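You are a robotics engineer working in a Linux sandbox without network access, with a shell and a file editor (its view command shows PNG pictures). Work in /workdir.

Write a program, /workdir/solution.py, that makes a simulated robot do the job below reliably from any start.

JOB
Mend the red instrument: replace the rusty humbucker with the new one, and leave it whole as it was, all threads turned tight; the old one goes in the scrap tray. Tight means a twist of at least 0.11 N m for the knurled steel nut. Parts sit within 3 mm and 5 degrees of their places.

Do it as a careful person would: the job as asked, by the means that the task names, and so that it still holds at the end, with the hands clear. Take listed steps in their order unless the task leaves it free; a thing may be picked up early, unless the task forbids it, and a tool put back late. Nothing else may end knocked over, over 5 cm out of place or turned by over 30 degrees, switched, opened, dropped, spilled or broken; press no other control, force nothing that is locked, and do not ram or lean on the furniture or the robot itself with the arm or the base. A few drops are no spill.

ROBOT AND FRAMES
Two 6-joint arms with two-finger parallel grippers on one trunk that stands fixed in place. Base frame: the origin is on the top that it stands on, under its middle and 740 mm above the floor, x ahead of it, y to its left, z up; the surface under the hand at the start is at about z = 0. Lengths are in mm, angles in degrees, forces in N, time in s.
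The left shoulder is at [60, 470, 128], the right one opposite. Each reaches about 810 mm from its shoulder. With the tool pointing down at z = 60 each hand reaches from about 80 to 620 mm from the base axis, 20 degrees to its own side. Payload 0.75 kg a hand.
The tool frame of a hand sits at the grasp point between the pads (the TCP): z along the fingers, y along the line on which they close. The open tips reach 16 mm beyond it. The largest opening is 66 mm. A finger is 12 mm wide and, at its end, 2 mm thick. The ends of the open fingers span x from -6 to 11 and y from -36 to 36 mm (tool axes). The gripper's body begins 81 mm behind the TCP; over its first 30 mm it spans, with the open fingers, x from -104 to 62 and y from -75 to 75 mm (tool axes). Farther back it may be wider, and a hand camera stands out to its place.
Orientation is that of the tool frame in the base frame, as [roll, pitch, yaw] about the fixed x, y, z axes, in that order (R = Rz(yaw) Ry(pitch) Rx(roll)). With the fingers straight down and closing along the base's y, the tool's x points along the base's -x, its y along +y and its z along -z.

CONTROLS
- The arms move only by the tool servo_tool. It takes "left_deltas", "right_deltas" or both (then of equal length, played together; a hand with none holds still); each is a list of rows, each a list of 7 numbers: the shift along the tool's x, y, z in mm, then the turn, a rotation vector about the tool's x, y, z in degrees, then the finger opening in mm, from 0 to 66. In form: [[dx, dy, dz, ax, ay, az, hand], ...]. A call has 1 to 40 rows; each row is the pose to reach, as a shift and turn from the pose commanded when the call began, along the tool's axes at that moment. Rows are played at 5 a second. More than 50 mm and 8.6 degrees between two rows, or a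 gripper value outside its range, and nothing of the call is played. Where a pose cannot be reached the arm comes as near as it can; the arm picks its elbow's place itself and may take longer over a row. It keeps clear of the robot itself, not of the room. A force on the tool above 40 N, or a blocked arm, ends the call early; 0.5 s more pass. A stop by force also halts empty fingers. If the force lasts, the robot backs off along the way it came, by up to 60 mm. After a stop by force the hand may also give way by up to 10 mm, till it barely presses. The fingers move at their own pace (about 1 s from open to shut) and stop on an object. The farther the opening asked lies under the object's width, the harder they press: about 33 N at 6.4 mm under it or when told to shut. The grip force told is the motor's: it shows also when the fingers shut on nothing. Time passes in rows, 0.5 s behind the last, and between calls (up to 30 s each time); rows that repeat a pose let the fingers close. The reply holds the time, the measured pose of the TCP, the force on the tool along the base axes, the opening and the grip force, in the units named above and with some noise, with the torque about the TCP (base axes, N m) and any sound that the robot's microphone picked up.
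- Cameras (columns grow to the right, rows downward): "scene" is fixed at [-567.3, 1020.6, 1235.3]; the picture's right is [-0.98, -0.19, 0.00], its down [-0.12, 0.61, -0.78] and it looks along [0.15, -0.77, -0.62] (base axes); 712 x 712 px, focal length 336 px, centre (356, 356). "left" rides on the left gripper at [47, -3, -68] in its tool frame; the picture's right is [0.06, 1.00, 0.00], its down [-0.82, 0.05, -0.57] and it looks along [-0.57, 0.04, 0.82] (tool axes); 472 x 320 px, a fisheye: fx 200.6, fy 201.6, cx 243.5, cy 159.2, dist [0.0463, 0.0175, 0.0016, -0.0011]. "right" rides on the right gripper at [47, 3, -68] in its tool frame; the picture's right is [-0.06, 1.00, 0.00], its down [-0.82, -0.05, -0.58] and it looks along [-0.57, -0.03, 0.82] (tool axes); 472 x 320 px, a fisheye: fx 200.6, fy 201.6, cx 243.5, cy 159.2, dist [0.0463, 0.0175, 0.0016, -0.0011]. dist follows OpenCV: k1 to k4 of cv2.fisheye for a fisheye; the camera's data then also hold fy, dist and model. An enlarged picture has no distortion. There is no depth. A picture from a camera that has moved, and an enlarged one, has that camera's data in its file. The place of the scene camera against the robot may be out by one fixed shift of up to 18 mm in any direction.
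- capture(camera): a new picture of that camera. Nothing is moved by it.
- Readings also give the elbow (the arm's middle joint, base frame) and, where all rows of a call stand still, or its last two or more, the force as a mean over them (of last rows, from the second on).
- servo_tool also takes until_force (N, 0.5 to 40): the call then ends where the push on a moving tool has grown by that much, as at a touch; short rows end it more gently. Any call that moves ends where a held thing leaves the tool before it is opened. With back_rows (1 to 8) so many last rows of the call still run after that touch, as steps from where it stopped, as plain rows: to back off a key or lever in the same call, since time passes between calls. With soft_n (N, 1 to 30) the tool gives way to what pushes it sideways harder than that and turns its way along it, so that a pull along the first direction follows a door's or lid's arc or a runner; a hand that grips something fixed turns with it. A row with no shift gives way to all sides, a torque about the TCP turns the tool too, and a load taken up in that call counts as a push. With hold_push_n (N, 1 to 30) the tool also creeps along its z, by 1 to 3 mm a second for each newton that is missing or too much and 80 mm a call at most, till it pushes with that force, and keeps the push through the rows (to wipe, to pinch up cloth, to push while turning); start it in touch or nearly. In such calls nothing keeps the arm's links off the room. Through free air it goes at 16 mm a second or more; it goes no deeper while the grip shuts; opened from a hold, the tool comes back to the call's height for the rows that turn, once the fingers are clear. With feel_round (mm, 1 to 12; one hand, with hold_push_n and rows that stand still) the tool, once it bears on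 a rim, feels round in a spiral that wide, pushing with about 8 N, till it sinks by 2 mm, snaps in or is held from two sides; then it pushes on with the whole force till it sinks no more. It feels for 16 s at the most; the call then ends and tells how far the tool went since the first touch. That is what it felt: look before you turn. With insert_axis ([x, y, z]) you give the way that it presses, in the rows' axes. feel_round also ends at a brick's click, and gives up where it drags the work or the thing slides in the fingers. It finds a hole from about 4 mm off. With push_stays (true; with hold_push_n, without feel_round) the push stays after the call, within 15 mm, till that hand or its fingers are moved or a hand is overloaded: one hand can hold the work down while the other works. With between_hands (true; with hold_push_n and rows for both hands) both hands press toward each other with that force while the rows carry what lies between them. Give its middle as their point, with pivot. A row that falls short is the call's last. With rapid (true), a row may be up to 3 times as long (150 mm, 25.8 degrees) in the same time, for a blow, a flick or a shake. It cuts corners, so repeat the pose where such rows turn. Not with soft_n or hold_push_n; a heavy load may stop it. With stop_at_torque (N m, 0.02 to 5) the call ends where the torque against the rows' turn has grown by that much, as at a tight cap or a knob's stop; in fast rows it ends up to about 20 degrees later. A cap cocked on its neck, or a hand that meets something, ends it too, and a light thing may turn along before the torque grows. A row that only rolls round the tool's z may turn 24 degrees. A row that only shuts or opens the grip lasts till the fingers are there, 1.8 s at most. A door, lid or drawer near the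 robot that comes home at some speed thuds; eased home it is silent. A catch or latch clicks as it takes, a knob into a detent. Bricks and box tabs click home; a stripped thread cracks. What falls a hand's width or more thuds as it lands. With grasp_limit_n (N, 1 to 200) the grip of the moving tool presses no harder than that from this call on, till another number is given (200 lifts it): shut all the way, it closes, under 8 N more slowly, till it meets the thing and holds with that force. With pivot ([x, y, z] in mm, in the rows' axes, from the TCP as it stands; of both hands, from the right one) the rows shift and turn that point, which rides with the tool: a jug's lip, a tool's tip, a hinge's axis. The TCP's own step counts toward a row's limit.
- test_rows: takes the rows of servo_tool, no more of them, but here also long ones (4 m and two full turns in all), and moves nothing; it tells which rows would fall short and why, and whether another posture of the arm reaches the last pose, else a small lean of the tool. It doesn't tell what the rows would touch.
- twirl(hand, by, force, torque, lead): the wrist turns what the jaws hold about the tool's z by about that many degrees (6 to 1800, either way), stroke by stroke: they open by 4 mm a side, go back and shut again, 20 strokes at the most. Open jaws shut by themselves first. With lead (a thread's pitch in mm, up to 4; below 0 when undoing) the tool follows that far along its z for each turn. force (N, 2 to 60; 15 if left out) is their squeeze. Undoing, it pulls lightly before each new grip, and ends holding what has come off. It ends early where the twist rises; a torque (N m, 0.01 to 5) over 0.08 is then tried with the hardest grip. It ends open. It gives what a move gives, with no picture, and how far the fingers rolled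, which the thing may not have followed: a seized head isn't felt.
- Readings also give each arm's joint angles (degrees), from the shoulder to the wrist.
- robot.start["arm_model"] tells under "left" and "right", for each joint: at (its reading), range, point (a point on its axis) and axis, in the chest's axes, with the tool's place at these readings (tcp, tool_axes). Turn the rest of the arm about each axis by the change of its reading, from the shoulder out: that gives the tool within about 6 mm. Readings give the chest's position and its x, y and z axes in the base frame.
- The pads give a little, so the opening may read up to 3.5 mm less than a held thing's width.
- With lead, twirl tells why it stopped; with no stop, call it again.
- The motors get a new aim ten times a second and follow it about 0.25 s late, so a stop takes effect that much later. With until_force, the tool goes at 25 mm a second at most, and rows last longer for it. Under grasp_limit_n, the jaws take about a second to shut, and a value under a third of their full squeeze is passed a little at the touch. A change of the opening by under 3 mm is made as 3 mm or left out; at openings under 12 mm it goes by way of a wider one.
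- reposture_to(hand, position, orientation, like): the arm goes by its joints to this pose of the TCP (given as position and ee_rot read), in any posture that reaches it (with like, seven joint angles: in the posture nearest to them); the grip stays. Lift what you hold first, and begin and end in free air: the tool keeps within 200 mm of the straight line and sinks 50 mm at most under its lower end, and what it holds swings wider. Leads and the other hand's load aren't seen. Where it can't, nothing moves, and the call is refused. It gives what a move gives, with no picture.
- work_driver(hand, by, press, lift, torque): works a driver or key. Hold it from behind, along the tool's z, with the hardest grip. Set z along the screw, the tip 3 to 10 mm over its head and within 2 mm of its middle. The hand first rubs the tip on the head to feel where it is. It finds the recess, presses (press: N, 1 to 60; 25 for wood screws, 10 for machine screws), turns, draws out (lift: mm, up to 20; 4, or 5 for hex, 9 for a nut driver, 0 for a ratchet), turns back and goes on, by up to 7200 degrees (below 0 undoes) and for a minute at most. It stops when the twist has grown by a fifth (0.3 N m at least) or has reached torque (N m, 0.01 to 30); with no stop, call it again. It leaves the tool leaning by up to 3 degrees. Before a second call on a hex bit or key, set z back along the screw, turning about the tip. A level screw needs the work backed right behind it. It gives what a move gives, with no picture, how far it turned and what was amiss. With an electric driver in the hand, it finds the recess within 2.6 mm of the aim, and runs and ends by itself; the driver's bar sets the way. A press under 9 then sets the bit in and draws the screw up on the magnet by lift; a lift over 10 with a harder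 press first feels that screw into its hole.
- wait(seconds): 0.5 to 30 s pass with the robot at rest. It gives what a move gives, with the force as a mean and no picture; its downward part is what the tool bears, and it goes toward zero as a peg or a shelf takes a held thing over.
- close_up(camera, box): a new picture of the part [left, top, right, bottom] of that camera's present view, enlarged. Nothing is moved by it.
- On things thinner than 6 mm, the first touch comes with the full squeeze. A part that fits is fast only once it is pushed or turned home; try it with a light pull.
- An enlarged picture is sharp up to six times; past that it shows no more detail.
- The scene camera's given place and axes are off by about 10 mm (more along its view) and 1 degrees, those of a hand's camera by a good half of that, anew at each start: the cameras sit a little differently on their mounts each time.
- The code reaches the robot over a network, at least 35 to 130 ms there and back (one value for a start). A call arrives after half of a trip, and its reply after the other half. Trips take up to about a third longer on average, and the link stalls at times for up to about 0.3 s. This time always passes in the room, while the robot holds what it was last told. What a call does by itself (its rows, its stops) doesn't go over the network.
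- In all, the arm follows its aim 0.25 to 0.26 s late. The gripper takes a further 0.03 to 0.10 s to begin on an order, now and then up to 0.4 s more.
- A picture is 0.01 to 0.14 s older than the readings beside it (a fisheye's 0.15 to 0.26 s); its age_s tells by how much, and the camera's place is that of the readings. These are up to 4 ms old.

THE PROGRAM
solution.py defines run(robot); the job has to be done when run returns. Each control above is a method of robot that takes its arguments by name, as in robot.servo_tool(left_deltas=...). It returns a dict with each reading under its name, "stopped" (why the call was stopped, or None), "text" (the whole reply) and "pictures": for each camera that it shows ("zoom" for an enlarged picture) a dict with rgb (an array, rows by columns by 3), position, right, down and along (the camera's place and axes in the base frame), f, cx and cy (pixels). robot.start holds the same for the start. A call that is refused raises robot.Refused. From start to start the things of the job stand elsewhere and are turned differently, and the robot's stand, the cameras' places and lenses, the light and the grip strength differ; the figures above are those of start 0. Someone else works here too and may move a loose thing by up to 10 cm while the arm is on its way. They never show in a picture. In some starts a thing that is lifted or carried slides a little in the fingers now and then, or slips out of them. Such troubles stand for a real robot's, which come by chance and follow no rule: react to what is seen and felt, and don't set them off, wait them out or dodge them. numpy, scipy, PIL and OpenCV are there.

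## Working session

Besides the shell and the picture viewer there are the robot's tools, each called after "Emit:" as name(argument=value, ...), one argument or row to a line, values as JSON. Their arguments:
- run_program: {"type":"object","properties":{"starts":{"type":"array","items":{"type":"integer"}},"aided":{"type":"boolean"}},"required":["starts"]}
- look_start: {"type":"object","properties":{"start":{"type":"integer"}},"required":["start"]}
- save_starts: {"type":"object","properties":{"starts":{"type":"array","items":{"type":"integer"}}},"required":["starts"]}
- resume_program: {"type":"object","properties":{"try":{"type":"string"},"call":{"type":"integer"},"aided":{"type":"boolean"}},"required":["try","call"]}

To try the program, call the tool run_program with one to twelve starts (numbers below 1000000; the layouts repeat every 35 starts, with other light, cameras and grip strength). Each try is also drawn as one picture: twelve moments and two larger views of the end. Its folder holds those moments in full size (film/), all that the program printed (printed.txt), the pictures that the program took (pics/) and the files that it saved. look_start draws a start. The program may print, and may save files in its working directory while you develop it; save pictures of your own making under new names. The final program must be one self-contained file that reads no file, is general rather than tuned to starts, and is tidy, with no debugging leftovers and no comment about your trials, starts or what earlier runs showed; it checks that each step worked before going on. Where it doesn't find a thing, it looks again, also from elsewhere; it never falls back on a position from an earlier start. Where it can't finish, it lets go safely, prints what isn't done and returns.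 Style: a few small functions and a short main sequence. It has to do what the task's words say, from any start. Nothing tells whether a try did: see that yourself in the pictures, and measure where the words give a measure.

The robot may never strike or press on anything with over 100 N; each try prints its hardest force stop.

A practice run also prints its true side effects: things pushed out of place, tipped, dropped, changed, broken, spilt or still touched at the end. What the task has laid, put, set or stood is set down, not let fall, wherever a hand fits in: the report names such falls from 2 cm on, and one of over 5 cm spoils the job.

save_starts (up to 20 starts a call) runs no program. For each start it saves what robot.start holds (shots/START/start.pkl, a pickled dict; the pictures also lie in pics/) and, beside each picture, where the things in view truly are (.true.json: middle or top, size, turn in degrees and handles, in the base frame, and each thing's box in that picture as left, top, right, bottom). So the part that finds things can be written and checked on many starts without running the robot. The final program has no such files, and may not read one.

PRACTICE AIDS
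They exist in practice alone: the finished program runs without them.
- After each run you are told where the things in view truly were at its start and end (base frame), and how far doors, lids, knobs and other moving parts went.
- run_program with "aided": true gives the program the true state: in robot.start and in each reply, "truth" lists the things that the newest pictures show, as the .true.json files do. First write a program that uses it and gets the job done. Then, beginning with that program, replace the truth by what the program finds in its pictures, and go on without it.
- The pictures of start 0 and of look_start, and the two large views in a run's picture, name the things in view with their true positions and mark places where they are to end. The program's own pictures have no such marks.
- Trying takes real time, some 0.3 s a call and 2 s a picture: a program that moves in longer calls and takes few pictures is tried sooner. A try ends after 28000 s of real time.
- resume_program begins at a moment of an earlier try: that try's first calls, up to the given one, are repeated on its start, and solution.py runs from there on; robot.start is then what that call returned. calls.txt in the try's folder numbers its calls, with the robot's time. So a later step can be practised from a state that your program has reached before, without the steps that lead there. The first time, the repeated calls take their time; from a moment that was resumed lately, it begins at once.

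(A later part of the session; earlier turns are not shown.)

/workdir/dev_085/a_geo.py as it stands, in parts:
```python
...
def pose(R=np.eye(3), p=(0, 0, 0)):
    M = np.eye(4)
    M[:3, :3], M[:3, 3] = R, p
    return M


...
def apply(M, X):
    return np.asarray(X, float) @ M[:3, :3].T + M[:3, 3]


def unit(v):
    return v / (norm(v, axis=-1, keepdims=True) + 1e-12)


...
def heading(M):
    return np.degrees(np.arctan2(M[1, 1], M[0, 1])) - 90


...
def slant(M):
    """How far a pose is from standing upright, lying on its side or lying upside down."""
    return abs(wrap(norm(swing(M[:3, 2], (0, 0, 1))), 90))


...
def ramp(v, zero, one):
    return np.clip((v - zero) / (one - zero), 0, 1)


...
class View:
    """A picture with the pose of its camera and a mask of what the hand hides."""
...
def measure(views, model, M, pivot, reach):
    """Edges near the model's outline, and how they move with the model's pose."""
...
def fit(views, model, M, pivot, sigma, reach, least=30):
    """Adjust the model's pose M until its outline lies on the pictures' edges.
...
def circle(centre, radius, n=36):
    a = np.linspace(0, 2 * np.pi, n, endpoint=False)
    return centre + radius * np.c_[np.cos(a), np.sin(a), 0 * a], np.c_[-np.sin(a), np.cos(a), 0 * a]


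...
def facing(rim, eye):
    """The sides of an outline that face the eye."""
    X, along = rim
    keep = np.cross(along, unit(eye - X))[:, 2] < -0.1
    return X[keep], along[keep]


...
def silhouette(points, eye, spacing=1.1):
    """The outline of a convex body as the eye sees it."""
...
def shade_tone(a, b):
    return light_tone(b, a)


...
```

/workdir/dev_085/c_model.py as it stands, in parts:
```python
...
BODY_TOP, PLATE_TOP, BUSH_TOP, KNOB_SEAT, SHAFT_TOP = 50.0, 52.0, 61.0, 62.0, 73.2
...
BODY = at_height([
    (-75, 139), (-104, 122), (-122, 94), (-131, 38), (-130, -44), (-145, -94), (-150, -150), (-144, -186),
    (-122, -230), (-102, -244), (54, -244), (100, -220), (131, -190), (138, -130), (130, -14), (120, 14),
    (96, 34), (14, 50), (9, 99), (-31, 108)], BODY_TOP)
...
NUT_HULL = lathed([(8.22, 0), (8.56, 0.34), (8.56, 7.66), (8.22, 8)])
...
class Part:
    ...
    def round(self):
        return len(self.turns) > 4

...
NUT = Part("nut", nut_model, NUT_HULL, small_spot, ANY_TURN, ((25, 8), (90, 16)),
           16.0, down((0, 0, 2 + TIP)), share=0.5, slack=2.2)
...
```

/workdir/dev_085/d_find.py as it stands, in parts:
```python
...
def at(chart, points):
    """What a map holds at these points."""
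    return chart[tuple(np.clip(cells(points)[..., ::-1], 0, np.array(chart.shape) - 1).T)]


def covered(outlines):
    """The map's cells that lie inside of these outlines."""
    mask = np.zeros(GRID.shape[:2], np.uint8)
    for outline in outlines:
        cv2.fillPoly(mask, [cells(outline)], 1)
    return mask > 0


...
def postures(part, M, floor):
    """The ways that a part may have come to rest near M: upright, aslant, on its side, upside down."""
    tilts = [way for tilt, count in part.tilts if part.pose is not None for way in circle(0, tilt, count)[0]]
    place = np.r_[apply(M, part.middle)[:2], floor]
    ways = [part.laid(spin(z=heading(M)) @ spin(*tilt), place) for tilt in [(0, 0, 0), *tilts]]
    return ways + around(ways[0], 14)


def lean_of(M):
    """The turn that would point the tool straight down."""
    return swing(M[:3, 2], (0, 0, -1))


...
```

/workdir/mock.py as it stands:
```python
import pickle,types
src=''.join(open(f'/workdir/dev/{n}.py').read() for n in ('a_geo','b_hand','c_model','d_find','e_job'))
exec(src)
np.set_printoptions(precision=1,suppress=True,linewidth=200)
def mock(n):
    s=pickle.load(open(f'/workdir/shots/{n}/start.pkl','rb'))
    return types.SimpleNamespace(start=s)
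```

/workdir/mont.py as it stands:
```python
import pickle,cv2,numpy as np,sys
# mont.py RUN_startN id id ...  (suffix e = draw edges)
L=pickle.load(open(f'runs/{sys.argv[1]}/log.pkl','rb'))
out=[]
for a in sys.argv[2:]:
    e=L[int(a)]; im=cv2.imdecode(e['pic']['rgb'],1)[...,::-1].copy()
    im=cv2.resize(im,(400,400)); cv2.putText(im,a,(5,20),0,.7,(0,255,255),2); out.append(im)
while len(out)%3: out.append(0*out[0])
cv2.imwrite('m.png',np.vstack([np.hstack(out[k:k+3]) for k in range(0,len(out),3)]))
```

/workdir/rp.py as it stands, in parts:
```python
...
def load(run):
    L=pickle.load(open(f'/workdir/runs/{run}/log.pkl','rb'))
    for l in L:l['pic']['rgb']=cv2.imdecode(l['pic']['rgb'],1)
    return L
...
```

View /workdir/m.png

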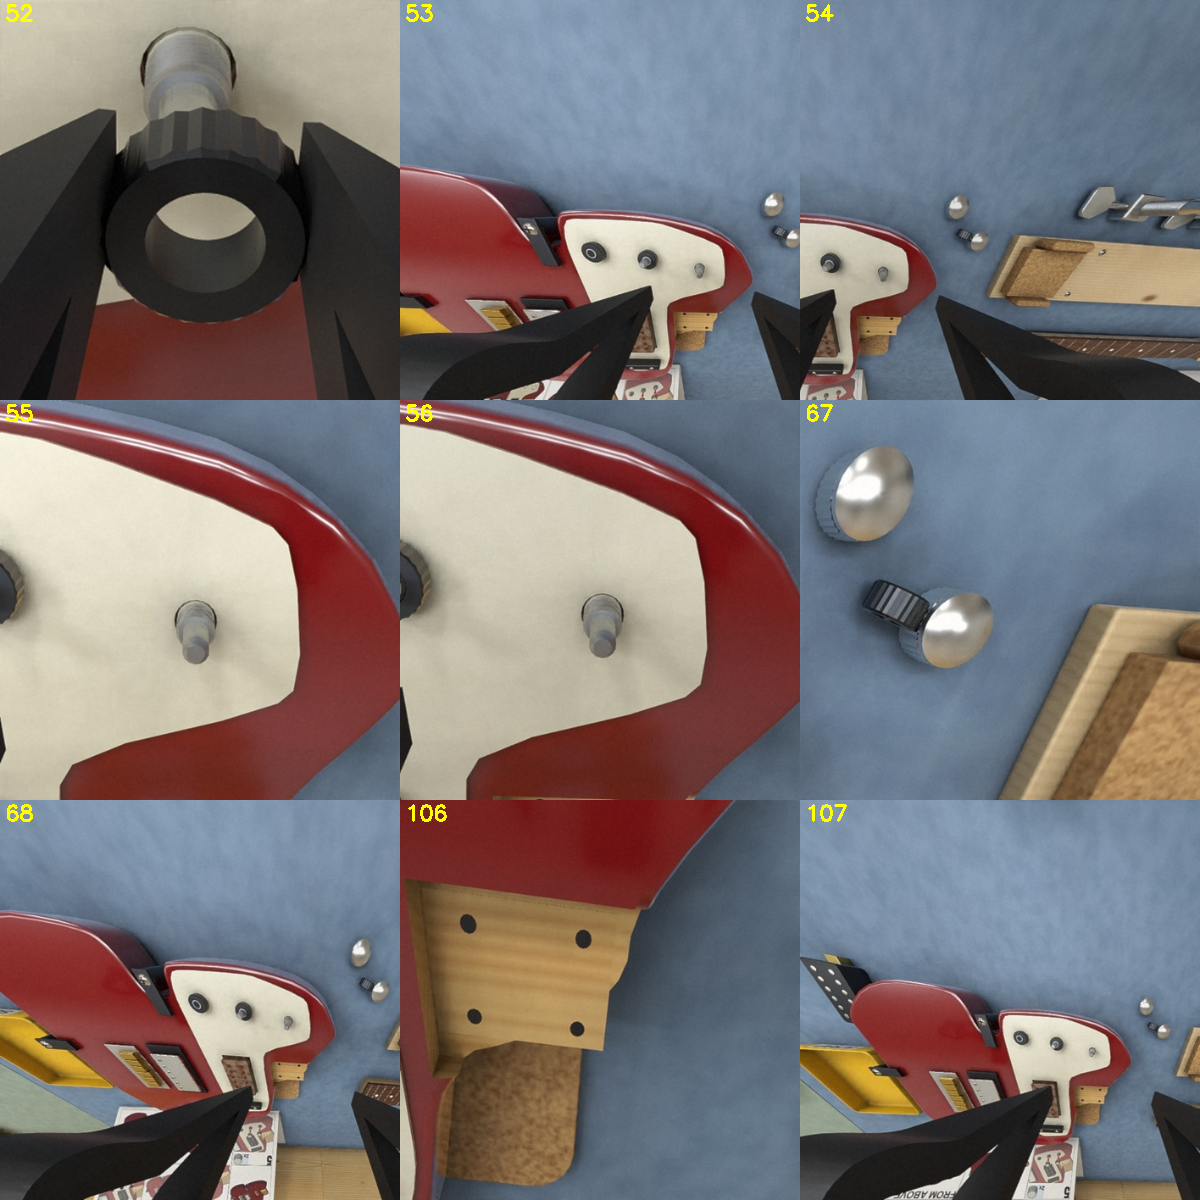

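```bash
cd /workdir && cat rp.py | head -40; cat q17.py | head -60; python3 - <<'E'
import pickle,numpy as np
np.set_printoptions(precision=1,suppress=True,linewidth=200)
L=pickle.load(open('runs/086_start213/log.pkl','rb'))
for i,l in enumerate(L):
    fs=[f for f in l['fits'] if f['name']=='nut_model']
    if fs and i>52:
        p=np.mean([f['pivot'] for f in fs],0)
        if np.linalg.norm(p[:2]-(243,158))<25:
            b=max(fs,key=lambda f:f['ev'])
            print(i,l['side'],len(fs),p,'best',round(b['share'],2),round(b['ev'],1),b['M'][:3,3],b['M'][:3,2], 'cam',l['camera'][:3,3])
E
```

```text
"""replay logged fits with the present models: rp.py RUN NAME"""
import sys
exec(open('/workdir/mock.py').read())
np.set_printoptions(precision=2)
def load(run):
    L=pickle.load(open(f'/workdir/runs/{run}/log.pkl','rb'))
    for l in L:l['pic']['rgb']=cv2.imdecode(l['pic']['rgb'],1)
    return L
def groups(L,name):
    G={}
    for i,l in enumerate(L):
        for f in l['fits']:
            if f['name']==name:
                v=View(l['pic'],f['camera']);v.hidden=np.unpackbits(f['hidden'])[:v.hidden.size].reshape(v.hidden.shape);v.gap=l['gap'];v.id=i;v.log=l
                G.setdefault((f['M0'].tobytes(),f['M'].tobytes(),f['reach']),(f,[]))[1].append(v)
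    return list(G.values())
def dd(M,f):
    d=M@inv(f['M0']);return np.r_[apply(d,f['pivot'])-f['pivot'],rotvec(d)]
def resid(views,model,M,k):
    """median signed offset in mm-ish px of the k-th edge group"""
    J,pl,w=measure(views,lambda e,v:[model(e,v)[k]],M,M[:3,3],3)
    ok=w[:,0]>.2
    if ok.sum()<4:return (0,np.nan)
    return int(ok.sum()),round(float(np.median(pl[ok,0]/norm(J[ok,:2],axis=1))),2)
if __name__=='__main__':
    L=load(sys.argv[1]);model=globals()[sys.argv[2]]
    for f,vs in groups(L,sys.argv[2]):
        M,sh=fit(vs,model,f['M0'],f['pivot'],f['sigma'],f['reach'])
        print([v.id for v in vs],vs[0].log['pose'][:3,3].round(),f"{f['share']:.2f}",dd(f['M'],f),f'| {sh:.2f}',dd(M,f)-dd(f['M'],f),*[resid(vs,model,M,int(k)) for k in sys.argv[3:]])
"""offline search evaluation: q17.py PART 'code' RUNS.. -> q17.pkl with every fit"""
exec(open('/workdir/rp.py').read().split("if __name__")[0])
from multiprocessing import Pool
def things(l):
    T=l['truth'] or [];return T['things'] if isinstance(T,dict) else T
P,TN={'knob':(KNOB,'dome knob'),'nut':(NUT,'knurled steel nut'),'new':(NEW,'new humbucker'),'rusty':(RUSTY,'rusty humbucker')}[sys.argv[1]]
TILT=10;exec(sys.argv[2]);J=[];LL={}
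for run in sys.argv[3:]:
    L=LL[run]=load(run);G=None
    for i,l in enumerate(L):
        for f in l['fits']:
            if f['name'] in('closed_model','open_model') and l['tag']!='find':G=f['M0']
        if len(l['fits'])>9 and l['fits'][0]['name']==P.model.__name__ and l['fits'][0]['sigma'][0]==8 and l['tag']!='supplies':J.append((run,i,G))
def job(a):
    run,i,G=a;l=LL[run][i];f=l['fits'][0];v=View(l['pic'],f['camera']);v.hidden=np.unpackbits(f['hidden'])[:v.hidden.size].reshape(v.hidden.shape)
    part=replace(P,pose=np.eye(4));floor=covered([apply(G,BODY)])*BODY_TOP;R=[]
    T=[t for t in things(l) if t['name']==TN];M=f['M0']
    for rep in range(2):
      if rep:
        b=max(R,key=lambda r:r['ev']);M=b['M']
        if b['ev']<1.9:break
      for k,W in enumerate(postures(part,M,at(floor,apply(M,part.middle))),100*rep):
        dist=norm(M[:3,3]-v.camera[:3,3]);m=part.fit(v,W,(8,8,8,TILT,TILT,TILT if part.round else max(TILT,9)),12+24*v.lens['f']/dist)
        mid=apply(m.pose,part.middle);tl=np.degrees(np.arccos(m.pose[2,2].clip(-1,1)))
        t=min(T,key=lambda t:norm(t['centre'][:2]-mid[:2]),default=None)
        d=999 if t is None else norm(t['centre'][:2]-mid[:2])
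        R.append(dict(run=run,i=i,k=k,ev=m.evidence,share=m.share,n=m.count,mid=mid,tilt=tl,M=m.pose,d=d,ttilt=t and t['tilt'],tz=t and t['centre'][2],gap=apply(m.pose,part.hull)[:,2].min()-at(floor,mid),scale=v.lens['f']/dist))
    return R
J=J[::max(1,len(J)//140)]
R=Pool(2).map(job,J);pickle.dump(R,open(f'/workdir/q17_{sys.argv[1]}.pkl','wb'));print(len(R))
62 left 33 [248. 156.   7.] best 0.75 2.4 [242.4 158.9   7.8] [ 1.  -0.3 -0. ] cam [230.9  58.7 198.4]
73 left 33 [248. 156.   7.] best 0.76 2.5 [242.9 157.9   8.5] [ 0.9 -0.3  0. ] cam [215.5  81.9 244.3]
88 left 33 [232. 138.   7.] best 0.44 -0.1 [227.5 135.2   5.8] [1.  0.  0.1] cam [268.9  79.2 285.8]
91 left 33 [252. 154.   7.] best 0.71 2.1 [253.6 154.2   4.2] [-0.9  0.3  0. ] cam [268.9  79.  285.7]
112 left 33 [248. 156.   7.] best 0.67 1.8 [250.6 155.    9.8] [-0.9  0.3  0. ] cam [228.1  75.6 273. ]
132 left 33 [226. 148.   7.] best 0.41 -0.4 [245.7 156.2  -0.6] [0. 0. 1.] cam [244.8 187.7 274.2]
```

```bash
cd /workdir && for d in runs/*/; do [ -f $d/log.pkl ] && n=$(grep -c '> search nut' $d/printed.txt) && [ $n -gt 0 ] && echo -n "$(basename $d):$n:$(grep '> search nut' $d/printed.txt | grep -vc 'true \[\]')  "; done; echo; cat q18.py | head -30; cat mock.py; du -sh runs; df -h . | tail -1
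```

```text
043_start3:1:1  044_start1:6:6  044_start27:3:3  046_start1:2:2  046_start27:1:1  046_start31:1:1  047_start18:1:1  049_start14:1:1  051_start101:5:5  051_start102:3:3  051_start103:5:5  051_start104:2:2  051_start105:8:5  051_start106:7:7  051_start107:21:5  053_start107:9:0  054_start112:1:0  054_start121:1:0  055_start132:1:0  057_start139:2:0  064_start133:8:8  066_start155:1:0  067_start157:1:0  067_start163:1:0  067_start164:1:0  072_start168:1:0  083_start185:1:0  083_start188:2:0  086_start213:5:0  086_start216:1:0  086_start219:1:0  
import pickle,sys,numpy as np
np.set_printoptions(precision=1,suppress=True,linewidth=200)
R=pickle.load(open(f'/workdir/q17_{sys.argv[1]}.pkl','rb'));N=int(sys.argv[2])
ok=lambda r:r['d']<15 and abs(r['tilt']-r['ttilt'])<14
sh=lambda r:f"{r['run'][-7:]} {r['i']} k{r['k']} ev {r['ev']:.1f} sh {r['share']:.2f} n{r['n']} tilt {r['tilt']:.0f} gap {r['gap']:.0f} d {r['d']:.0f} sc {r['scale']:.1f}"
A=[];B=[]
for P in R:
    good=max([r for r in P if ok(r)],key=lambda r:r['ev'],default=None);bad=max([r for r in P if not ok(r)],key=lambda r:r['ev'],default=None)
    if good and good['ev']>.8:A.append((good,bad))
    else:B.append(bad)
print('true',len(A),np.percentile([g['ev'] for g,b in A],[0,10,25,50,90]),'margin',np.percentile([g['ev']-b['ev'] for g,b in A if b],[0,10,25,50]),'false',len(B),np.percentile([b['ev'] for b in B],[50,90,100]))
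for g,b in sorted(A,key=lambda a:a[0]['ev']-(a[1]['ev'] if a[1] else 0))[:N]:print(' T',sh(g),'|',b and sh(b)[8:])
for b in sorted(B,key=lambda b:-b['ev'])[:N]:print(' F',sh(b),b['mid'],b['ttilt'])
import pickle,types
src=''.join(open(f'/workdir/dev/{n}.py').read() for n in ('a_geo','b_hand','c_model','d_find','e_job'))
exec(src)
np.set_printoptions(precision=1,suppress=True,linewidth=200)
def mock(n):
    s=pickle.load(open(f'/workdir/shots/{n}/start.pkl','rb'))
    return types.SimpleNamespace(start=s)
30G	runs
/dev/vda        252G   33G   49G  40% /
```

```bash
cd /workdir && python3 - <<'E'
import pickle,cv2,numpy as np
L=pickle.load(open('runs/086_start213/log.pkl','rb'))
def im(i): return cv2.imdecode(L[i]['pic']['rgb'],1)[...,::-1].copy()
a=cv2.resize(im(52),(600,600),interpolation=cv2.INTER_CUBIC)
b=cv2.resize(im(62),(600,600),interpolation=cv2.INTER_CUBIC)
g=lambda x:(255*(x/255.)**.55).astype(np.uint8)
cv2.imwrite('m.png',np.hstack([g(a),g(b)]))
E
```

```text
(no output)
```

View /workdir/m.png

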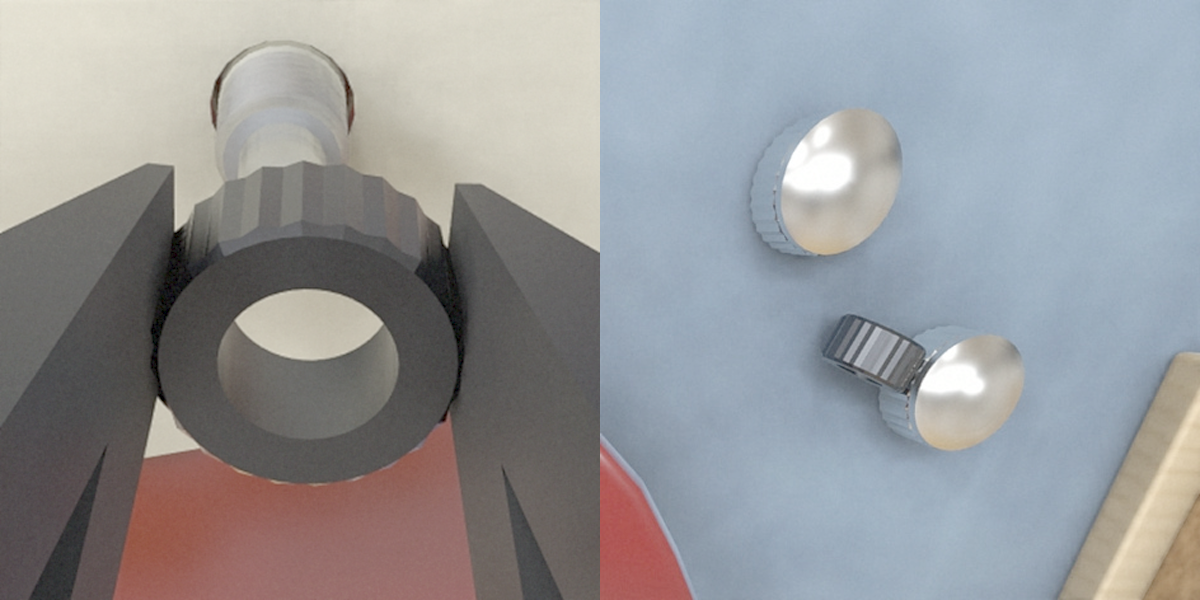

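```bash
cd /workdir && export OMP_NUM_THREADS=1 && cat > q35.py <<'E'
"""nut search evaluation, several model variants"""
exec(open('/workdir/rp.py').read().split("if __name__")[0])
from multiprocessing import Pool
def things(l):
    T=l['truth'] or [];return T['things'] if isinstance(T,dict) else T
J=[]
for run in '051_start101 051_start102 051_start103 051_start104 051_start105 051_start106 051_start107 064_start133 086_start213 053_start107 057_start139 083_start188'.split():
    L=pickle.load(open(f'/workdir/runs/{run}/log.pkl','rb'));G=None;K=[]
    for i,l in enumerate(L):
        for f in l['fits']:
            if f['name'] in('closed_model','open_model') and l['tag']!='find':G=f['M0']
        if len(l['fits'])>9 and l['fits'][0]['name']=='nut_model' and l['fits'][0]['sigma'][0]==8:
            T=[t for t in things(l) if t['name']=='knurled steel nut']
            if run=='086_start213':T=[dict(centre=c,tilt=t) for c,t in (([243,158,8],90),([270,15,56],0),([266,-33,56],0))]
            if not T: continue
            f=l['fits'][0]
            b=max(l['fits'],key=lambda f:f['ev'])
            d=min(norm(t['centre'][:2]-f['pivot'][:2]) for t in T)
            K.append(dict(run=run,i=i,G=G,pic=l['pic'],f={k:f[k] for k in('camera','hidden','M0')},T=T,d=d,ev=b['ev'],side=any(t['tilt']>45 and norm(t['centre'][:2]-f['pivot'][:2])<25 for t in T)))
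    keep=[k for k in K if k['side']][:8]+sorted([k for k in K if not k['side'] and k['d']>30],key=lambda k:-k['ev'])[:(14 if run=='086_start213' else 4)]+[k for k in K if not k['side'] and k['d']<15][:3]
    print(run,len(K),len(keep),sum(k['side'] for k in K));J+=keep
pickle.dump(J,open('q35.pkl','wb'));print(len(J))
E
python3 q35.py
cat > q36.py <<'E'
exec(open('/workdir/rp.py').read().split("if __name__")[0])
from multiprocessing import Pool
J=pickle.load(open('q35.pkl','rb'))
exec(sys.argv[1])
P=replace(NUT,model=nut_model)
def job(k):
    f=k['f'];v=View(dict(k['pic'],rgb=cv2.imdecode(k['pic']['rgb'],1)),f['camera']);v.hidden=np.unpackbits(f['hidden'])[:v.hidden.size].reshape(v.hidden.shape)
    part=replace(P,pose=np.eye(4));floor=covered([apply(k['G'],BODY)])*BODY_TOP;R=[];T=k['T'];M=f['M0']
    for rep in range(2):
      if rep:
        b=max(R,key=lambda r:r['ev']);M=b['M']
        if b['ev']<1.9:break
      for n,W in enumerate(postures(part,M,at(floor,apply(M,part.middle))),100*rep):
        dist=norm(M[:3,3]-v.camera[:3,3]);m=part.fit(v,W,(8,8,8,10,10,10),12+24*v.lens['f']/dist)
        mid=apply(m.pose,part.middle);tl=np.degrees(np.arccos(abs(m.pose[2,2]).clip(-1,1)))
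        t=min(T,key=lambda t:norm(t['centre'][:2]-mid[:2]))
        R.append(dict(run=k['run'],i=k['i'],k=n,ev=m.evidence-.5*ramp(slant(m.pose),6,14),share=m.share,n=m.count,mid=mid,tilt=tl,M=m.pose,d=norm(t['centre'][:2]-mid[:2]),ttilt=min(t['tilt'],180-t['tilt']),tz=t['centre'][2],gap=apply(m.pose,part.hull)[:,2].min()-at(floor,mid),scale=v.lens['f']/dist))
    return R
R=Pool(2).map(job,J);pickle.dump(R,open('/workdir/q17_nut.pkl','wb'))
E
time python3 q36.py pass; python3 q18.py nut 14
```

```text
051_start101 11 4 0
051_start102 65 7 0
051_start103 23 9 2
051_start104 5 4 0
051_start105 20 11 17
051_start106 30 13 6
051_start107 189 15 19
064_start133 166 15 8
086_start213 329 23 6
053_start107 0 0 0
057_start139 0 0 0
083_start188 0 0 0
101
true 58 [1.4 2.2 2.7 4.4 5.4] margin [-0.   1.2  1.7  2.5] false 43 [2.3 2.7 2.9]
 T tart133 15 k6 ev 1.4 sh 0.63 n104 tilt 14 gap 4 d 5 sc 3.8 | 15 k8 ev 1.4 sh 0.64 n105 tilt 21 gap 3 d 5 sc 3.8
 T tart105 259 k1 ev 4.3 sh 0.87 n103 tilt 1 gap 1 d 6 sc 4.2 | 259 k7 ev 3.5 sh 0.87 n87 tilt 14 gap -3 d 7 sc 4.2
 T tart107 241 k108 ev 2.2 sh 0.66 n108 tilt 1 gap -1 d 10 sc 4.6 | 241 k122 ev 1.3 sh 0.61 n66 tilt 89 gap 1 d 8 sc 4.6
 T tart213 91 k12 ev 2.1 sh 0.71 n68 tilt 89 gap -5 d 7 sc 4.2 | 91 k131 ev 1.1 sh 0.56 n106 tilt 5 gap 4 d 8 sc 4.3
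 T tart107 242 k2 ev 2.3 sh 0.67 n107 tilt 2 gap -1 d 10 sc 4.6 | 242 k22 ev 1.3 sh 0.61 n66 tilt 89 gap -1 d 6 sc 4.6
 T tart106 143 k1 ev 4.6 sh 0.94 n86 tilt 4 gap 1 d 6 sc 4.6 | 143 k106 ev 3.4 sh 0.84 n104 tilt 15 gap 1 d 7 sc 4.7
 T tart107 269 k101 ev 2.1 sh 0.65 n107 tilt 2 gap 0 d 10 sc 3.9 | 269 k22 ev 0.9 sh 0.58 n67 tilt 82 gap -2 d 4 sc 3.9
 T tart105 260 k1 ev 4.4 sh 0.88 n103 tilt 2 gap 1 d 6 sc 4.1 | 260 k106 ev 3.2 sh 0.85 n86 tilt 14 gap -2 d 7 sc 4.2
 T tart105 237 k27 ev 4.4 sh 0.88 n104 tilt 1 gap 2 d 6 sc 4.2 | 237 k106 ev 3.2 sh 0.85 n86 tilt 15 gap -2 d 7 sc 4.2
 T tart105 236 k26 ev 4.3 sh 0.88 n104 tilt 2 gap 2 d 6 sc 4.2 | 236 k108 ev 3.0 sh 0.83 n87 tilt 19 gap -5 d 7 sc 4.2
 T tart213 62 k112 ev 2.2 sh 0.72 n67 tilt 87 gap 1 d 4 sc 3.4 | 62 k4 ev 0.8 sh 0.58 n107 tilt 33 gap -8 d 10 sc 3.1
 T tart106 144 k28 ev 4.8 sh 0.97 n86 tilt 1 gap 2 d 6 sc 4.6 | 144 k106 ev 3.4 sh 0.83 n103 tilt 15 gap -1 d 6 sc 4.6
 T tart102 115 k3 ev 3.2 sh 0.76 n102 tilt 1 gap -0 d 1 sc 3.2 | 115 k7 ev 1.7 sh 0.67 n105 tilt 15 gap -1 d 0 sc 3.2
 T tart105 214 k28 ev 4.2 sh 0.87 n104 tilt 2 gap 3 d 6 sc 4.2 | 214 k108 ev 2.8 sh 0.80 n86 tilt 17 gap -3 d 7 sc 4.3
 F tart213 155 k18 ev 2.9 sh 0.81 n67 tilt 90 gap 2 d 82 sc 4.5 [351.1  25.2  60.6] 0
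 F tart213 156 k12 ev 2.9 sh 0.81 n67 tilt 89 gap 2 d 81 sc 4.6 [350.6  25.3  60.3] 0
 F tart107 210 k11 ev 2.8 sh 0.81 n67 tilt 82 gap 0 d 85 sc 1.8 [249.1  86.3  59.4] 0
 F tart107 333 k1 ev 2.8 sh 0.85 n67 tilt 41 gap 0 d 41 sc 0.9 [352.1  17.7  58.6] 0
 F tart213 61 k21 ev 2.7 sh 0.81 n67 tilt 81 gap 4 d 76 sc 4.5 [345.3  27.9  62.9] 0
 F tart107 221 k101 ev 2.7 sh 0.84 n67 tilt 37 gap 7 d 55 sc 0.9 [376.1  27.2  65.4] 0
 F tart213 140 k1 ev 2.7 sh 0.84 n67 tilt 41 gap 1 d 112 sc 1.0 [381.4   3.6  59.4] 0
 F tart213 303 k102 ev 2.7 sh 0.84 n67 tilt 48 gap -10 d 113 sc 1.1 [380.6  -5.6  49.3] 0
 F tart213 444 k1 ev 2.7 sh 0.84 n67 tilt 43 gap -1 d 114 sc 1.0 [383.3   1.4  57.3] 0
 F tart213 218 k8 ev 2.7 sh 0.84 n67 tilt 48 gap -9 d 115 sc 1.1 [383.6  -5.5  49.7] 0
 F tart103 269 k111 ev 2.5 sh 0.76 n67 tilt 89 gap 4 d 55 sc 3.9 [251.3  83.5  62.5] 0
 F tart213 304 k5 ev 2.5 sh 0.82 n67 tilt 49 gap -11 d 118 sc 1.1 [386.   -6.7  48.2] 0
 F tart213 445 k8 ev 2.5 sh 0.82 n67 tilt 43 gap -0 d 113 sc 1.0 [382.4   2.4  58.2] 0
 F tart213 139 k1 ev 2.5 sh 0.82 n67 tilt 45 gap -2 d 102 sc 1.1 [370.8  29.6  56.2] 0
real	1m51.938s
user	3m33.527s
sys	0m0.173s
```

```bash
cd /workdir && rm -f m.png; python3 mont.py 086_start213 140 303 155 61 91 73; python3 - <<'E'
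import pickle,numpy as np
np.set_printoptions(precision=1,suppress=True,linewidth=200)
L=pickle.load(open('runs/086_start213/log.pkl','rb'))
for i in (140,303,155,61,91,73):
    l=L[i];print(i,{k:v for k,v in l['pic'].items() if k in('f','cx','cy')},l['camera'][:3,3],l['fits'][0]['pivot'],l['fits'][0]['reach'])
E
```

```text
140 {'f': 274.3, 'cx': 588.0, 'cy': 588.0} [298.1 196.3 230.6] [382.   2.  54.] 36.050036378280964
303 {'f': 266.7, 'cx': 571.7, 'cy': 571.7} [326.6 156.9 235.9] [384.   2.  54.] 38.30435323482818
155 {'f': 850.7, 'cx': 221.2, 'cy': 481.0} [246.   30.4 210.5] [344.  36.  54.] 124.2581942408279
61 {'f': 854.4, 'cx': 465.1, 'cy': 164.3} [230.9  58.6 198.4] [345.8  27.8  54. ] 123.0001913976197
91 {'f': 1245.7, 'cx': -52.7, 'cy': 417.4} [268.9  79.  285.7] [252. 154.   4.] 115.36670659407771
73 {'f': 760.0, 'cx': -86.2, 'cy': 743.3} [215.5  81.9 244.3] [248. 156.   4.] 84.79111590403818
```

View /workdir/m.png

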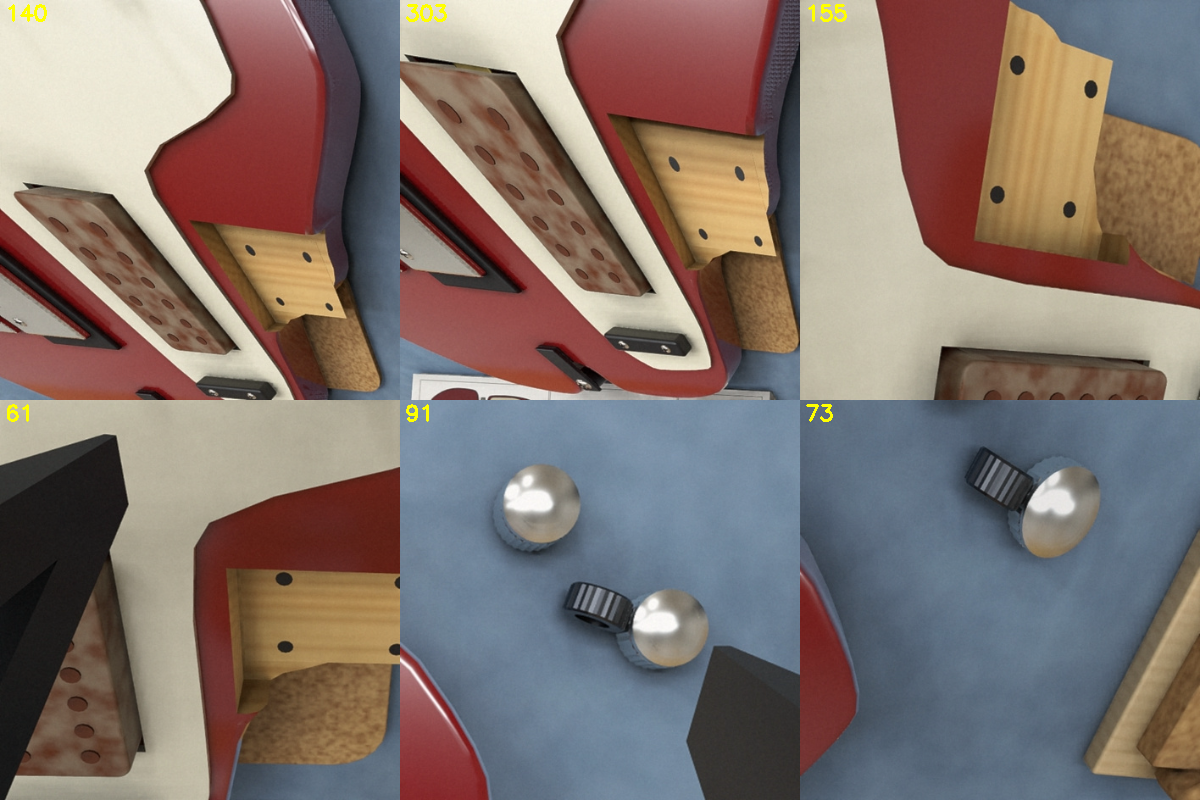

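```bash
cd /workdir && export OMP_NUM_THREADS=1 && cat > v1.py <<'E'
def greyish(c): return ramp(c[..., 0] / (c[..., 1:].min(-1) + 8), 1.5, 1.2)
def steel_tone(a, b): return greyish(a)
def dark_steel_tone(a, b): return shade_tone(a, b) * greyish(a)
FL = np.concatenate([circle((0, 0, z), 8.5, N)[0] for z in ROWS])
def nut_model(eye, view):
    face = (0, 0, 8 * (eye[2] > 4)); sight = unit(eye - (0, 0, 4)); side = abs(sight[2]) < LIM
    bore = circle(face, 5.0) if abs(unit(eye - face)[2]) > 0.2 else circle(face, 5.0, 0)
    rim = facing(circle(face, 8.22, 48), eye)
    fl = FL[(FL[:, :2] @ sight[:2] > 5.5) & side]
    return [(*silhouette(NUT_HULL, eye), SIDE_TONE if side else TOP_TONE), (*bore, any_tone), (*rim, any_tone), (fl, 0 * fl + (0, 0, 1), FL_TONE)]
E
for v in "N=60;ROWS=(2,4,6);LIM=.6;exec(open('v1.py').read());SIDE_TONE=steel_tone;TOP_TONE=dark_steel_tone;FL_TONE=steel_tone" "N=40;ROWS=(2,4,6);LIM=.6;exec(open('v1.py').read());SIDE_TONE=dark_steel_tone;TOP_TONE=dark_steel_tone;FL_TONE=steel_tone"; do python3 q36.py "$v"; python3 q18.py nut 7; python3 - <<'E'
import pickle,numpy as np
R=pickle.load(open('q17_nut.pkl','rb'))
for P in R:
    g=[r for r in P if r['d']<15 and abs(r['tilt']-r['ttilt'])<14 and r['ttilt']>45]
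    if g: b=max(g,key=lambda r:r['ev']); print(f"{b['run'][-3:]}#{b['i']}:{b['ev']:.1f}/{b['share']:.2f}",end=' ')
print()
E
done
```

```text
true 58 [1.3 1.8 3.1 4.3 5.3] margin [-0.   1.3  1.7  2.7] false 43 [-0.5  1.   2.1]
 T tart133 15 k4 ev 1.3 sh 0.59 n102 tilt 7 gap 4 d 5 sc 3.8 | 15 k7 ev 1.3 sh 0.63 n105 tilt 21 gap 4 d 5 sc 3.8
 T tart105 259 k1 ev 4.3 sh 0.87 n103 tilt 1 gap 1 d 6 sc 4.2 | 259 k7 ev 3.5 sh 0.87 n87 tilt 14 gap -3 d 7 sc 4.2
 T tart107 242 k28 ev 1.5 sh 0.60 n107 tilt 1 gap -1 d 10 sc 4.6 | 242 k10 ev 0.5 sh 0.55 n108 tilt 64 gap -4 d 9 sc 4.6
 T tart107 241 k5 ev 1.6 sh 0.60 n108 tilt 2 gap -2 d 10 sc 4.6 | 241 k11 ev 0.5 sh 0.55 n108 tilt 64 gap -3 d 9 sc 4.6
 T tart105 260 k1 ev 4.4 sh 0.88 n103 tilt 2 gap 1 d 6 sc 4.1 | 260 k106 ev 3.2 sh 0.85 n86 tilt 14 gap -2 d 7 sc 4.2
 T tart105 237 k27 ev 4.4 sh 0.88 n104 tilt 1 gap 2 d 6 sc 4.2 | 237 k106 ev 3.2 sh 0.85 n86 tilt 15 gap -2 d 7 sc 4.2
 T tart105 236 k26 ev 4.3 sh 0.88 n104 tilt 2 gap 2 d 6 sc 4.2 | 236 k108 ev 3.0 sh 0.83 n87 tilt 19 gap -5 d 7 sc 4.2
 F tart213 140 k101 ev 2.1 sh 0.69 n118 tilt 43 gap -0 d 113 sc 1.0 [383.   11.7  58.1] 0
 F tart107 221 k2 ev 2.0 sh 0.68 n118 tilt 38 gap -4 d 62 sc 0.9 [382.3  23.7  54.2] 0
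 F tart103 270 k13 ev 1.4 sh 0.58 n114 tilt 88 gap 1 d 67 sc 3.7 [247.5  68.8  59.8] 0
 F tart107 333 k2 ev 1.1 sh 0.60 n115 tilt 43 gap -6 d 37 sc 0.9 [352.3  22.8  52.2] 0
 F tart103 264 k20 ev 1.0 sh 0.55 n115 tilt 87 gap 8 d 61 sc 3.8 [249.6  76.1  66.3] 0
 F tart103 269 k19 ev 1.0 sh 0.54 n115 tilt 87 gap 3 d 65 sc 3.6 [248.3  71.6  62.1] 0
 F tart103 268 k13 ev 0.9 sh 0.53 n118 tilt 87 gap -7 d 126 sc 2.2 [275.   16.3  52.2] 0
103#182:4.5/0.82 103#183:1.8/0.60 106#233:3.9/0.87 106#234:3.9/0.87 133#138:4.5/0.81 133#139:4.3/0.80 133#147:3.1/0.74 133#148:2.7/0.69 133#149:2.8/0.70 133#161:4.9/0.85 133#162:4.8/0.84 213#62:4.6/0.88 213#73:4.2/0.84 213#91:3.1/0.70 213#112:3.9/0.81 213#132:-0.0/0.45 
true 58 [1.3 1.8 3.  4.3 5.4] margin [-0.   1.3  2.1  2.7] false 43 [-0.9  0.6  1.1]
 T tart133 15 k4 ev 1.3 sh 0.59 n102 tilt 7 gap 4 d 5 sc 3.8 | 15 k7 ev 1.3 sh 0.63 n105 tilt 21 gap 4 d 5 sc 3.8
 T tart105 259 k1 ev 4.3 sh 0.87 n103 tilt 1 gap 1 d 6 sc 4.2 | 259 k7 ev 3.5 sh 0.87 n87 tilt 14 gap -3 d 7 sc 4.2
 T tart107 242 k28 ev 1.5 sh 0.60 n107 tilt 1 gap -1 d 10 sc 4.6 | 242 k10 ev 0.5 sh 0.55 n108 tilt 64 gap -4 d 9 sc 4.6
 T tart107 241 k5 ev 1.6 sh 0.60 n108 tilt 2 gap -2 d 10 sc 4.6 | 241 k11 ev 0.5 sh 0.55 n108 tilt 64 gap -3 d 9 sc 4.6
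 T tart105 260 k1 ev 4.4 sh 0.88 n103 tilt 2 gap 1 d 6 sc 4.1 | 260 k106 ev 3.2 sh 0.85 n86 tilt 14 gap -2 d 7 sc 4.2
 T tart105 237 k27 ev 4.4 sh 0.88 n104 tilt 1 gap 2 d 6 sc 4.2 | 237 k106 ev 3.2 sh 0.85 n86 tilt 15 gap -2 d 7 sc 4.2
 T tart105 236 k26 ev 4.3 sh 0.88 n104 tilt 2 gap 2 d 6 sc 4.2 | 236 k108 ev 3.0 sh 0.83 n87 tilt 19 gap -5 d 7 sc 4.2
 F tart213 311 k3 ev 1.1 sh 0.61 n100 tilt 57 gap -10 d 178 sc 2.0 [445.  -18.   49.2] 0
 F tart103 268 k21 ev 1.0 sh 0.55 n100 tilt 89 gap -6 d 126 sc 2.2 [275.2  16.4  52.3] 0
 F tart105 809 k22 ev 0.7 sh 0.54 n101 tilt 80 gap -12 d 60 sc 3.6 [273.8   4.8  46.9] 0
 F tart103 270 k13 ev 0.7 sh 0.52 n100 tilt 88 gap -1 d 67 sc 3.7 [247.8  69.3  57.9] 0
 F tart103 264 k12 ev 0.6 sh 0.52 n99 tilt 85 gap 2 d 60 sc 3.8 [250.2  76.8  61.1] 0
 F tart213 88 k26 ev 0.5 sh 0.50 n103 tilt 6 gap 7 d 9 sc 4.3 [252.1 157.4  11.5] 90
 F tart105 262 k32 ev 0.3 sh 0.48 n106 tilt 3 gap -21 d 64 sc 3.5 [276.9   0.7  33.3] 0
103#182:4.6/0.85 103#183:5.1/0.88 106#233:3.9/0.87 106#234:3.9/0.87 133#138:4.4/0.82 133#139:4.3/0.82 133#147:2.7/0.72 133#148:2.3/0.68 133#149:2.6/0.71 133#161:5.8/0.95 133#162:5.6/0.93 213#62:2.9/0.74 213#73:3.0/0.75 213#91:2.3/0.68 213#112:3.1/0.76 213#132:-1.2/0.33 
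```

```bash
cd /workdir && export OMP_NUM_THREADS=1 && for v in "N=40;ROWS=(2,4,6);LIM=.6;exec(open('v1.py').read());SIDE_TONE=steel_tone;TOP_TONE=dark_steel_tone;FL_TONE=steel_tone" ; do python3 q36.py "$v"; python3 q18.py nut 3; python3 - <<'E'
import pickle,numpy as np
R=pickle.load(open('q17_nut.pkl','rb'))
for P in R:
    g=[r for r in P if r['d']<15 and abs(r['tilt']-r['ttilt'])<14 and r['ttilt']>45]
    if g: b=max(g,key=lambda r:r['ev']); print(f"{b['run'][-3:]}#{b['i']}:{b['ev']:.1f}/{b['share']:.2f}",end=' ')
print()
E
done
cat > q37.py <<'E'
"""share of normal nut fits, old model against new"""
exec(open('/workdir/rp.py').read().split("if __name__")[0])
from multiprocessing import Pool
import glob,os
old=nut_model
exec(sys.argv[1])
def share(v,model,M):
    J,place,weight=measure([v],model,M,M[:3,3],2)
    if not len(J): return 0
    close=abs(place)<np.maximum(1.2,.2*norm(J[:,:3],axis=1,keepdims=True))
    return (close&(weight>.2)).any(1).mean()
def job(run):
    L=pickle.load(open(f'{run}/log.pkl','rb'));R=[]
    for i,l in enumerate(L):
        if len(l['fits'])==1 and l['fits'][0]['name']=='nut_model' and l['fits'][0]['share']>.5:
            f=l['fits'][0];v=View(dict(l['pic'],rgb=cv2.imdecode(l['pic']['rgb'],1)),f['camera']);v.hidden=np.unpackbits(f['hidden'])[:v.hidden.size].reshape(v.hidden.shape)
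            R.append((os.path.basename(run),i,l['tag'],share(v,old,f['M']),share(v,nut_model,f['M'])))
    return R
runs=[r for p in('066','067','072','083','086') for r in sorted(glob.glob(f'runs/{p}_start*')) if os.path.exists(r+'/log.pkl') and os.path.getsize(r+'/log.pkl')<4e8]
R=sum(Pool(2).map(job,runs,1),[])
a=np.array([r[3:] for r in R]);print(len(runs),len(R),'old',np.percentile(a[:,0],[0,1,5,50]),'new',np.percentile(a[:,1],[0,1,5,50]))
for r in sorted(R,key=lambda r:r[4]-r[3])[:8]+sorted(R,key=lambda r:r[4])[:8]:print(r[:3],round(r[3],2),round(r[4],2))
E
time python3 q37.py "N=40;ROWS=(2,4,6);LIM=.6;exec(open('v1.py').read());SIDE_TONE=steel_tone;TOP_TONE=dark_steel_tone;FL_TONE=steel_tone"
```

```text
true 58 [1.3 1.9 3.9 4.4 5.4] margin [-0.   1.3  1.9  2.8] false 43 [-0.   1.5  2.4]
 T tart133 15 k4 ev 1.3 sh 0.59 n102 tilt 7 gap 4 d 5 sc 3.8 | 15 k7 ev 1.3 sh 0.63 n105 tilt 21 gap 4 d 5 sc 3.8
 T tart105 259 k1 ev 4.3 sh 0.87 n103 tilt 1 gap 1 d 6 sc 4.2 | 259 k7 ev 3.5 sh 0.87 n87 tilt 14 gap -3 d 7 sc 4.2
 T tart107 242 k28 ev 1.5 sh 0.60 n107 tilt 1 gap -1 d 10 sc 4.6 | 242 k10 ev 0.5 sh 0.55 n108 tilt 64 gap -4 d 9 sc 4.6
 F tart103 269 k21 ev 2.4 sh 0.69 n100 tilt 88 gap -1 d 66 sc 3.6 [246.8  69.8  58.2] 0
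 F tart107 221 k1 ev 1.9 sh 0.69 n100 tilt 39 gap -7 d 62 sc 0.9 [381.1  20.5  51.4] 0
 F tart107 210 k20 ev 1.8 sh 0.63 n100 tilt 88 gap 2 d 85 sc 1.8 [246.1  79.3  60.3] 0
103#182:4.7/0.85 103#183:5.4/0.91 106#233:3.9/0.87 106#234:3.9/0.87 133#138:4.8/0.86 133#139:4.6/0.84 133#147:3.6/0.81 133#148:3.9/0.84 133#149:3.8/0.83 133#161:5.8/0.95 133#162:5.6/0.93 213#62:4.7/0.92 213#73:4.2/0.87 213#91:3.3/0.79 213#112:4.9/0.94 213#132:0.4/0.49 
59 2078 old [0.56 0.67 0.75 0.89] new [0.56 0.67 0.75 0.89]
('083_start188', 140, 'nut0') 1.0 0.83
('083_start188', 139, 'nut0') 0.75 0.69
('067_start156', 126, 'nut0') 0.92 0.9
('067_start161', 126, 'nut0') 0.82 0.79
('072_start171', 150, 'nut1') 0.93 0.92
('072_start170', 63, 'undo1') 0.93 0.92
('066_start153', 157, 'nut2') 0.94 0.93
('067_start166', 189, 'nut2') 0.95 0.94
('066_start152', 109, 'nut0') 0.56 0.56
('066_start152', 128, 'nut1') 0.57 0.57
('066_start152', 146, 'nut2') 0.6 0.6
('067_start156', 149, 'nut1') 0.61 0.61
('086_start219', 109, 'nut0') 0.61 0.61
('086_start220', 209, 'nut1') 0.62 0.62
('083_start181', 133, 'nut1') 0.64 0.64
('066_start152', 144, 'nut1') 0.65 0.65
real	0m15.370s
user	0m20.515s
sys	0m2.734s
```

```bash
cd /workdir && python3 - <<'E'
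exec(open('mock.py').read())
M=pickle.load(open('runs/086_start213/moves.pkl','rb'))
for k,m in enumerate(M):
    if 'reach' in m['text']:
        for n in M[k-2:k+4]:
            print(n['by'],n['side'],'aim',n['aim'][:3,3],lean_of(n['aim']),round(heading(n['aim'])),'read',n['read'][:3,3],'q',n['q'],'qa',n['qa'],n['text'][:300])
        print()
E
grep -l 'fell short' runs/0[6-8]*/printed.txt | tr '\n' ' '; grep -n -B3 -A1 'fell short' runs/086_start213/printed.txt | cut -c1-250; sed -n 432,441p runs/086_start213/calls.txt
```

```text
runs/066_start151/printed.txt runs/072_start171/printed.txt runs/081_start0/printed.txt runs/081_start9/printed.txt runs/082_start14/printed.txt runs/085_start206/printed.txt runs/086_start213/printed.txt 409- > fix True [-0.65  0.66 -3.91 -1.88  3.95  3.01]
410- > free_spot [ 455.2  152.7    2.8 -150.9   20. ]
411-  l travel [312.9   0.7 133. ] miss [ 0.1 -0.2  3.3] [-0.1 -0.2 -0.1] gap 27.7 c436 
412:Trying again: the left hand fell short of its goal
413-  l travel [285.9   3.4 140.5] miss [ 1.1 -1.1 -3.1] [ 0.2 -0.3 -0.2] gap 65.8 c440 
432 404.9 s test_rows
433 404.9 s test_rows
434 405.1 s test_rows
435 405.1 s test_rows
436 409.5 s servo_tool
437 410.3 s reposture_to
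438 411.4 s servo_tool
439 412.7 s servo_tool
440 412.8 s close_up
441 412.8 s close_up
```

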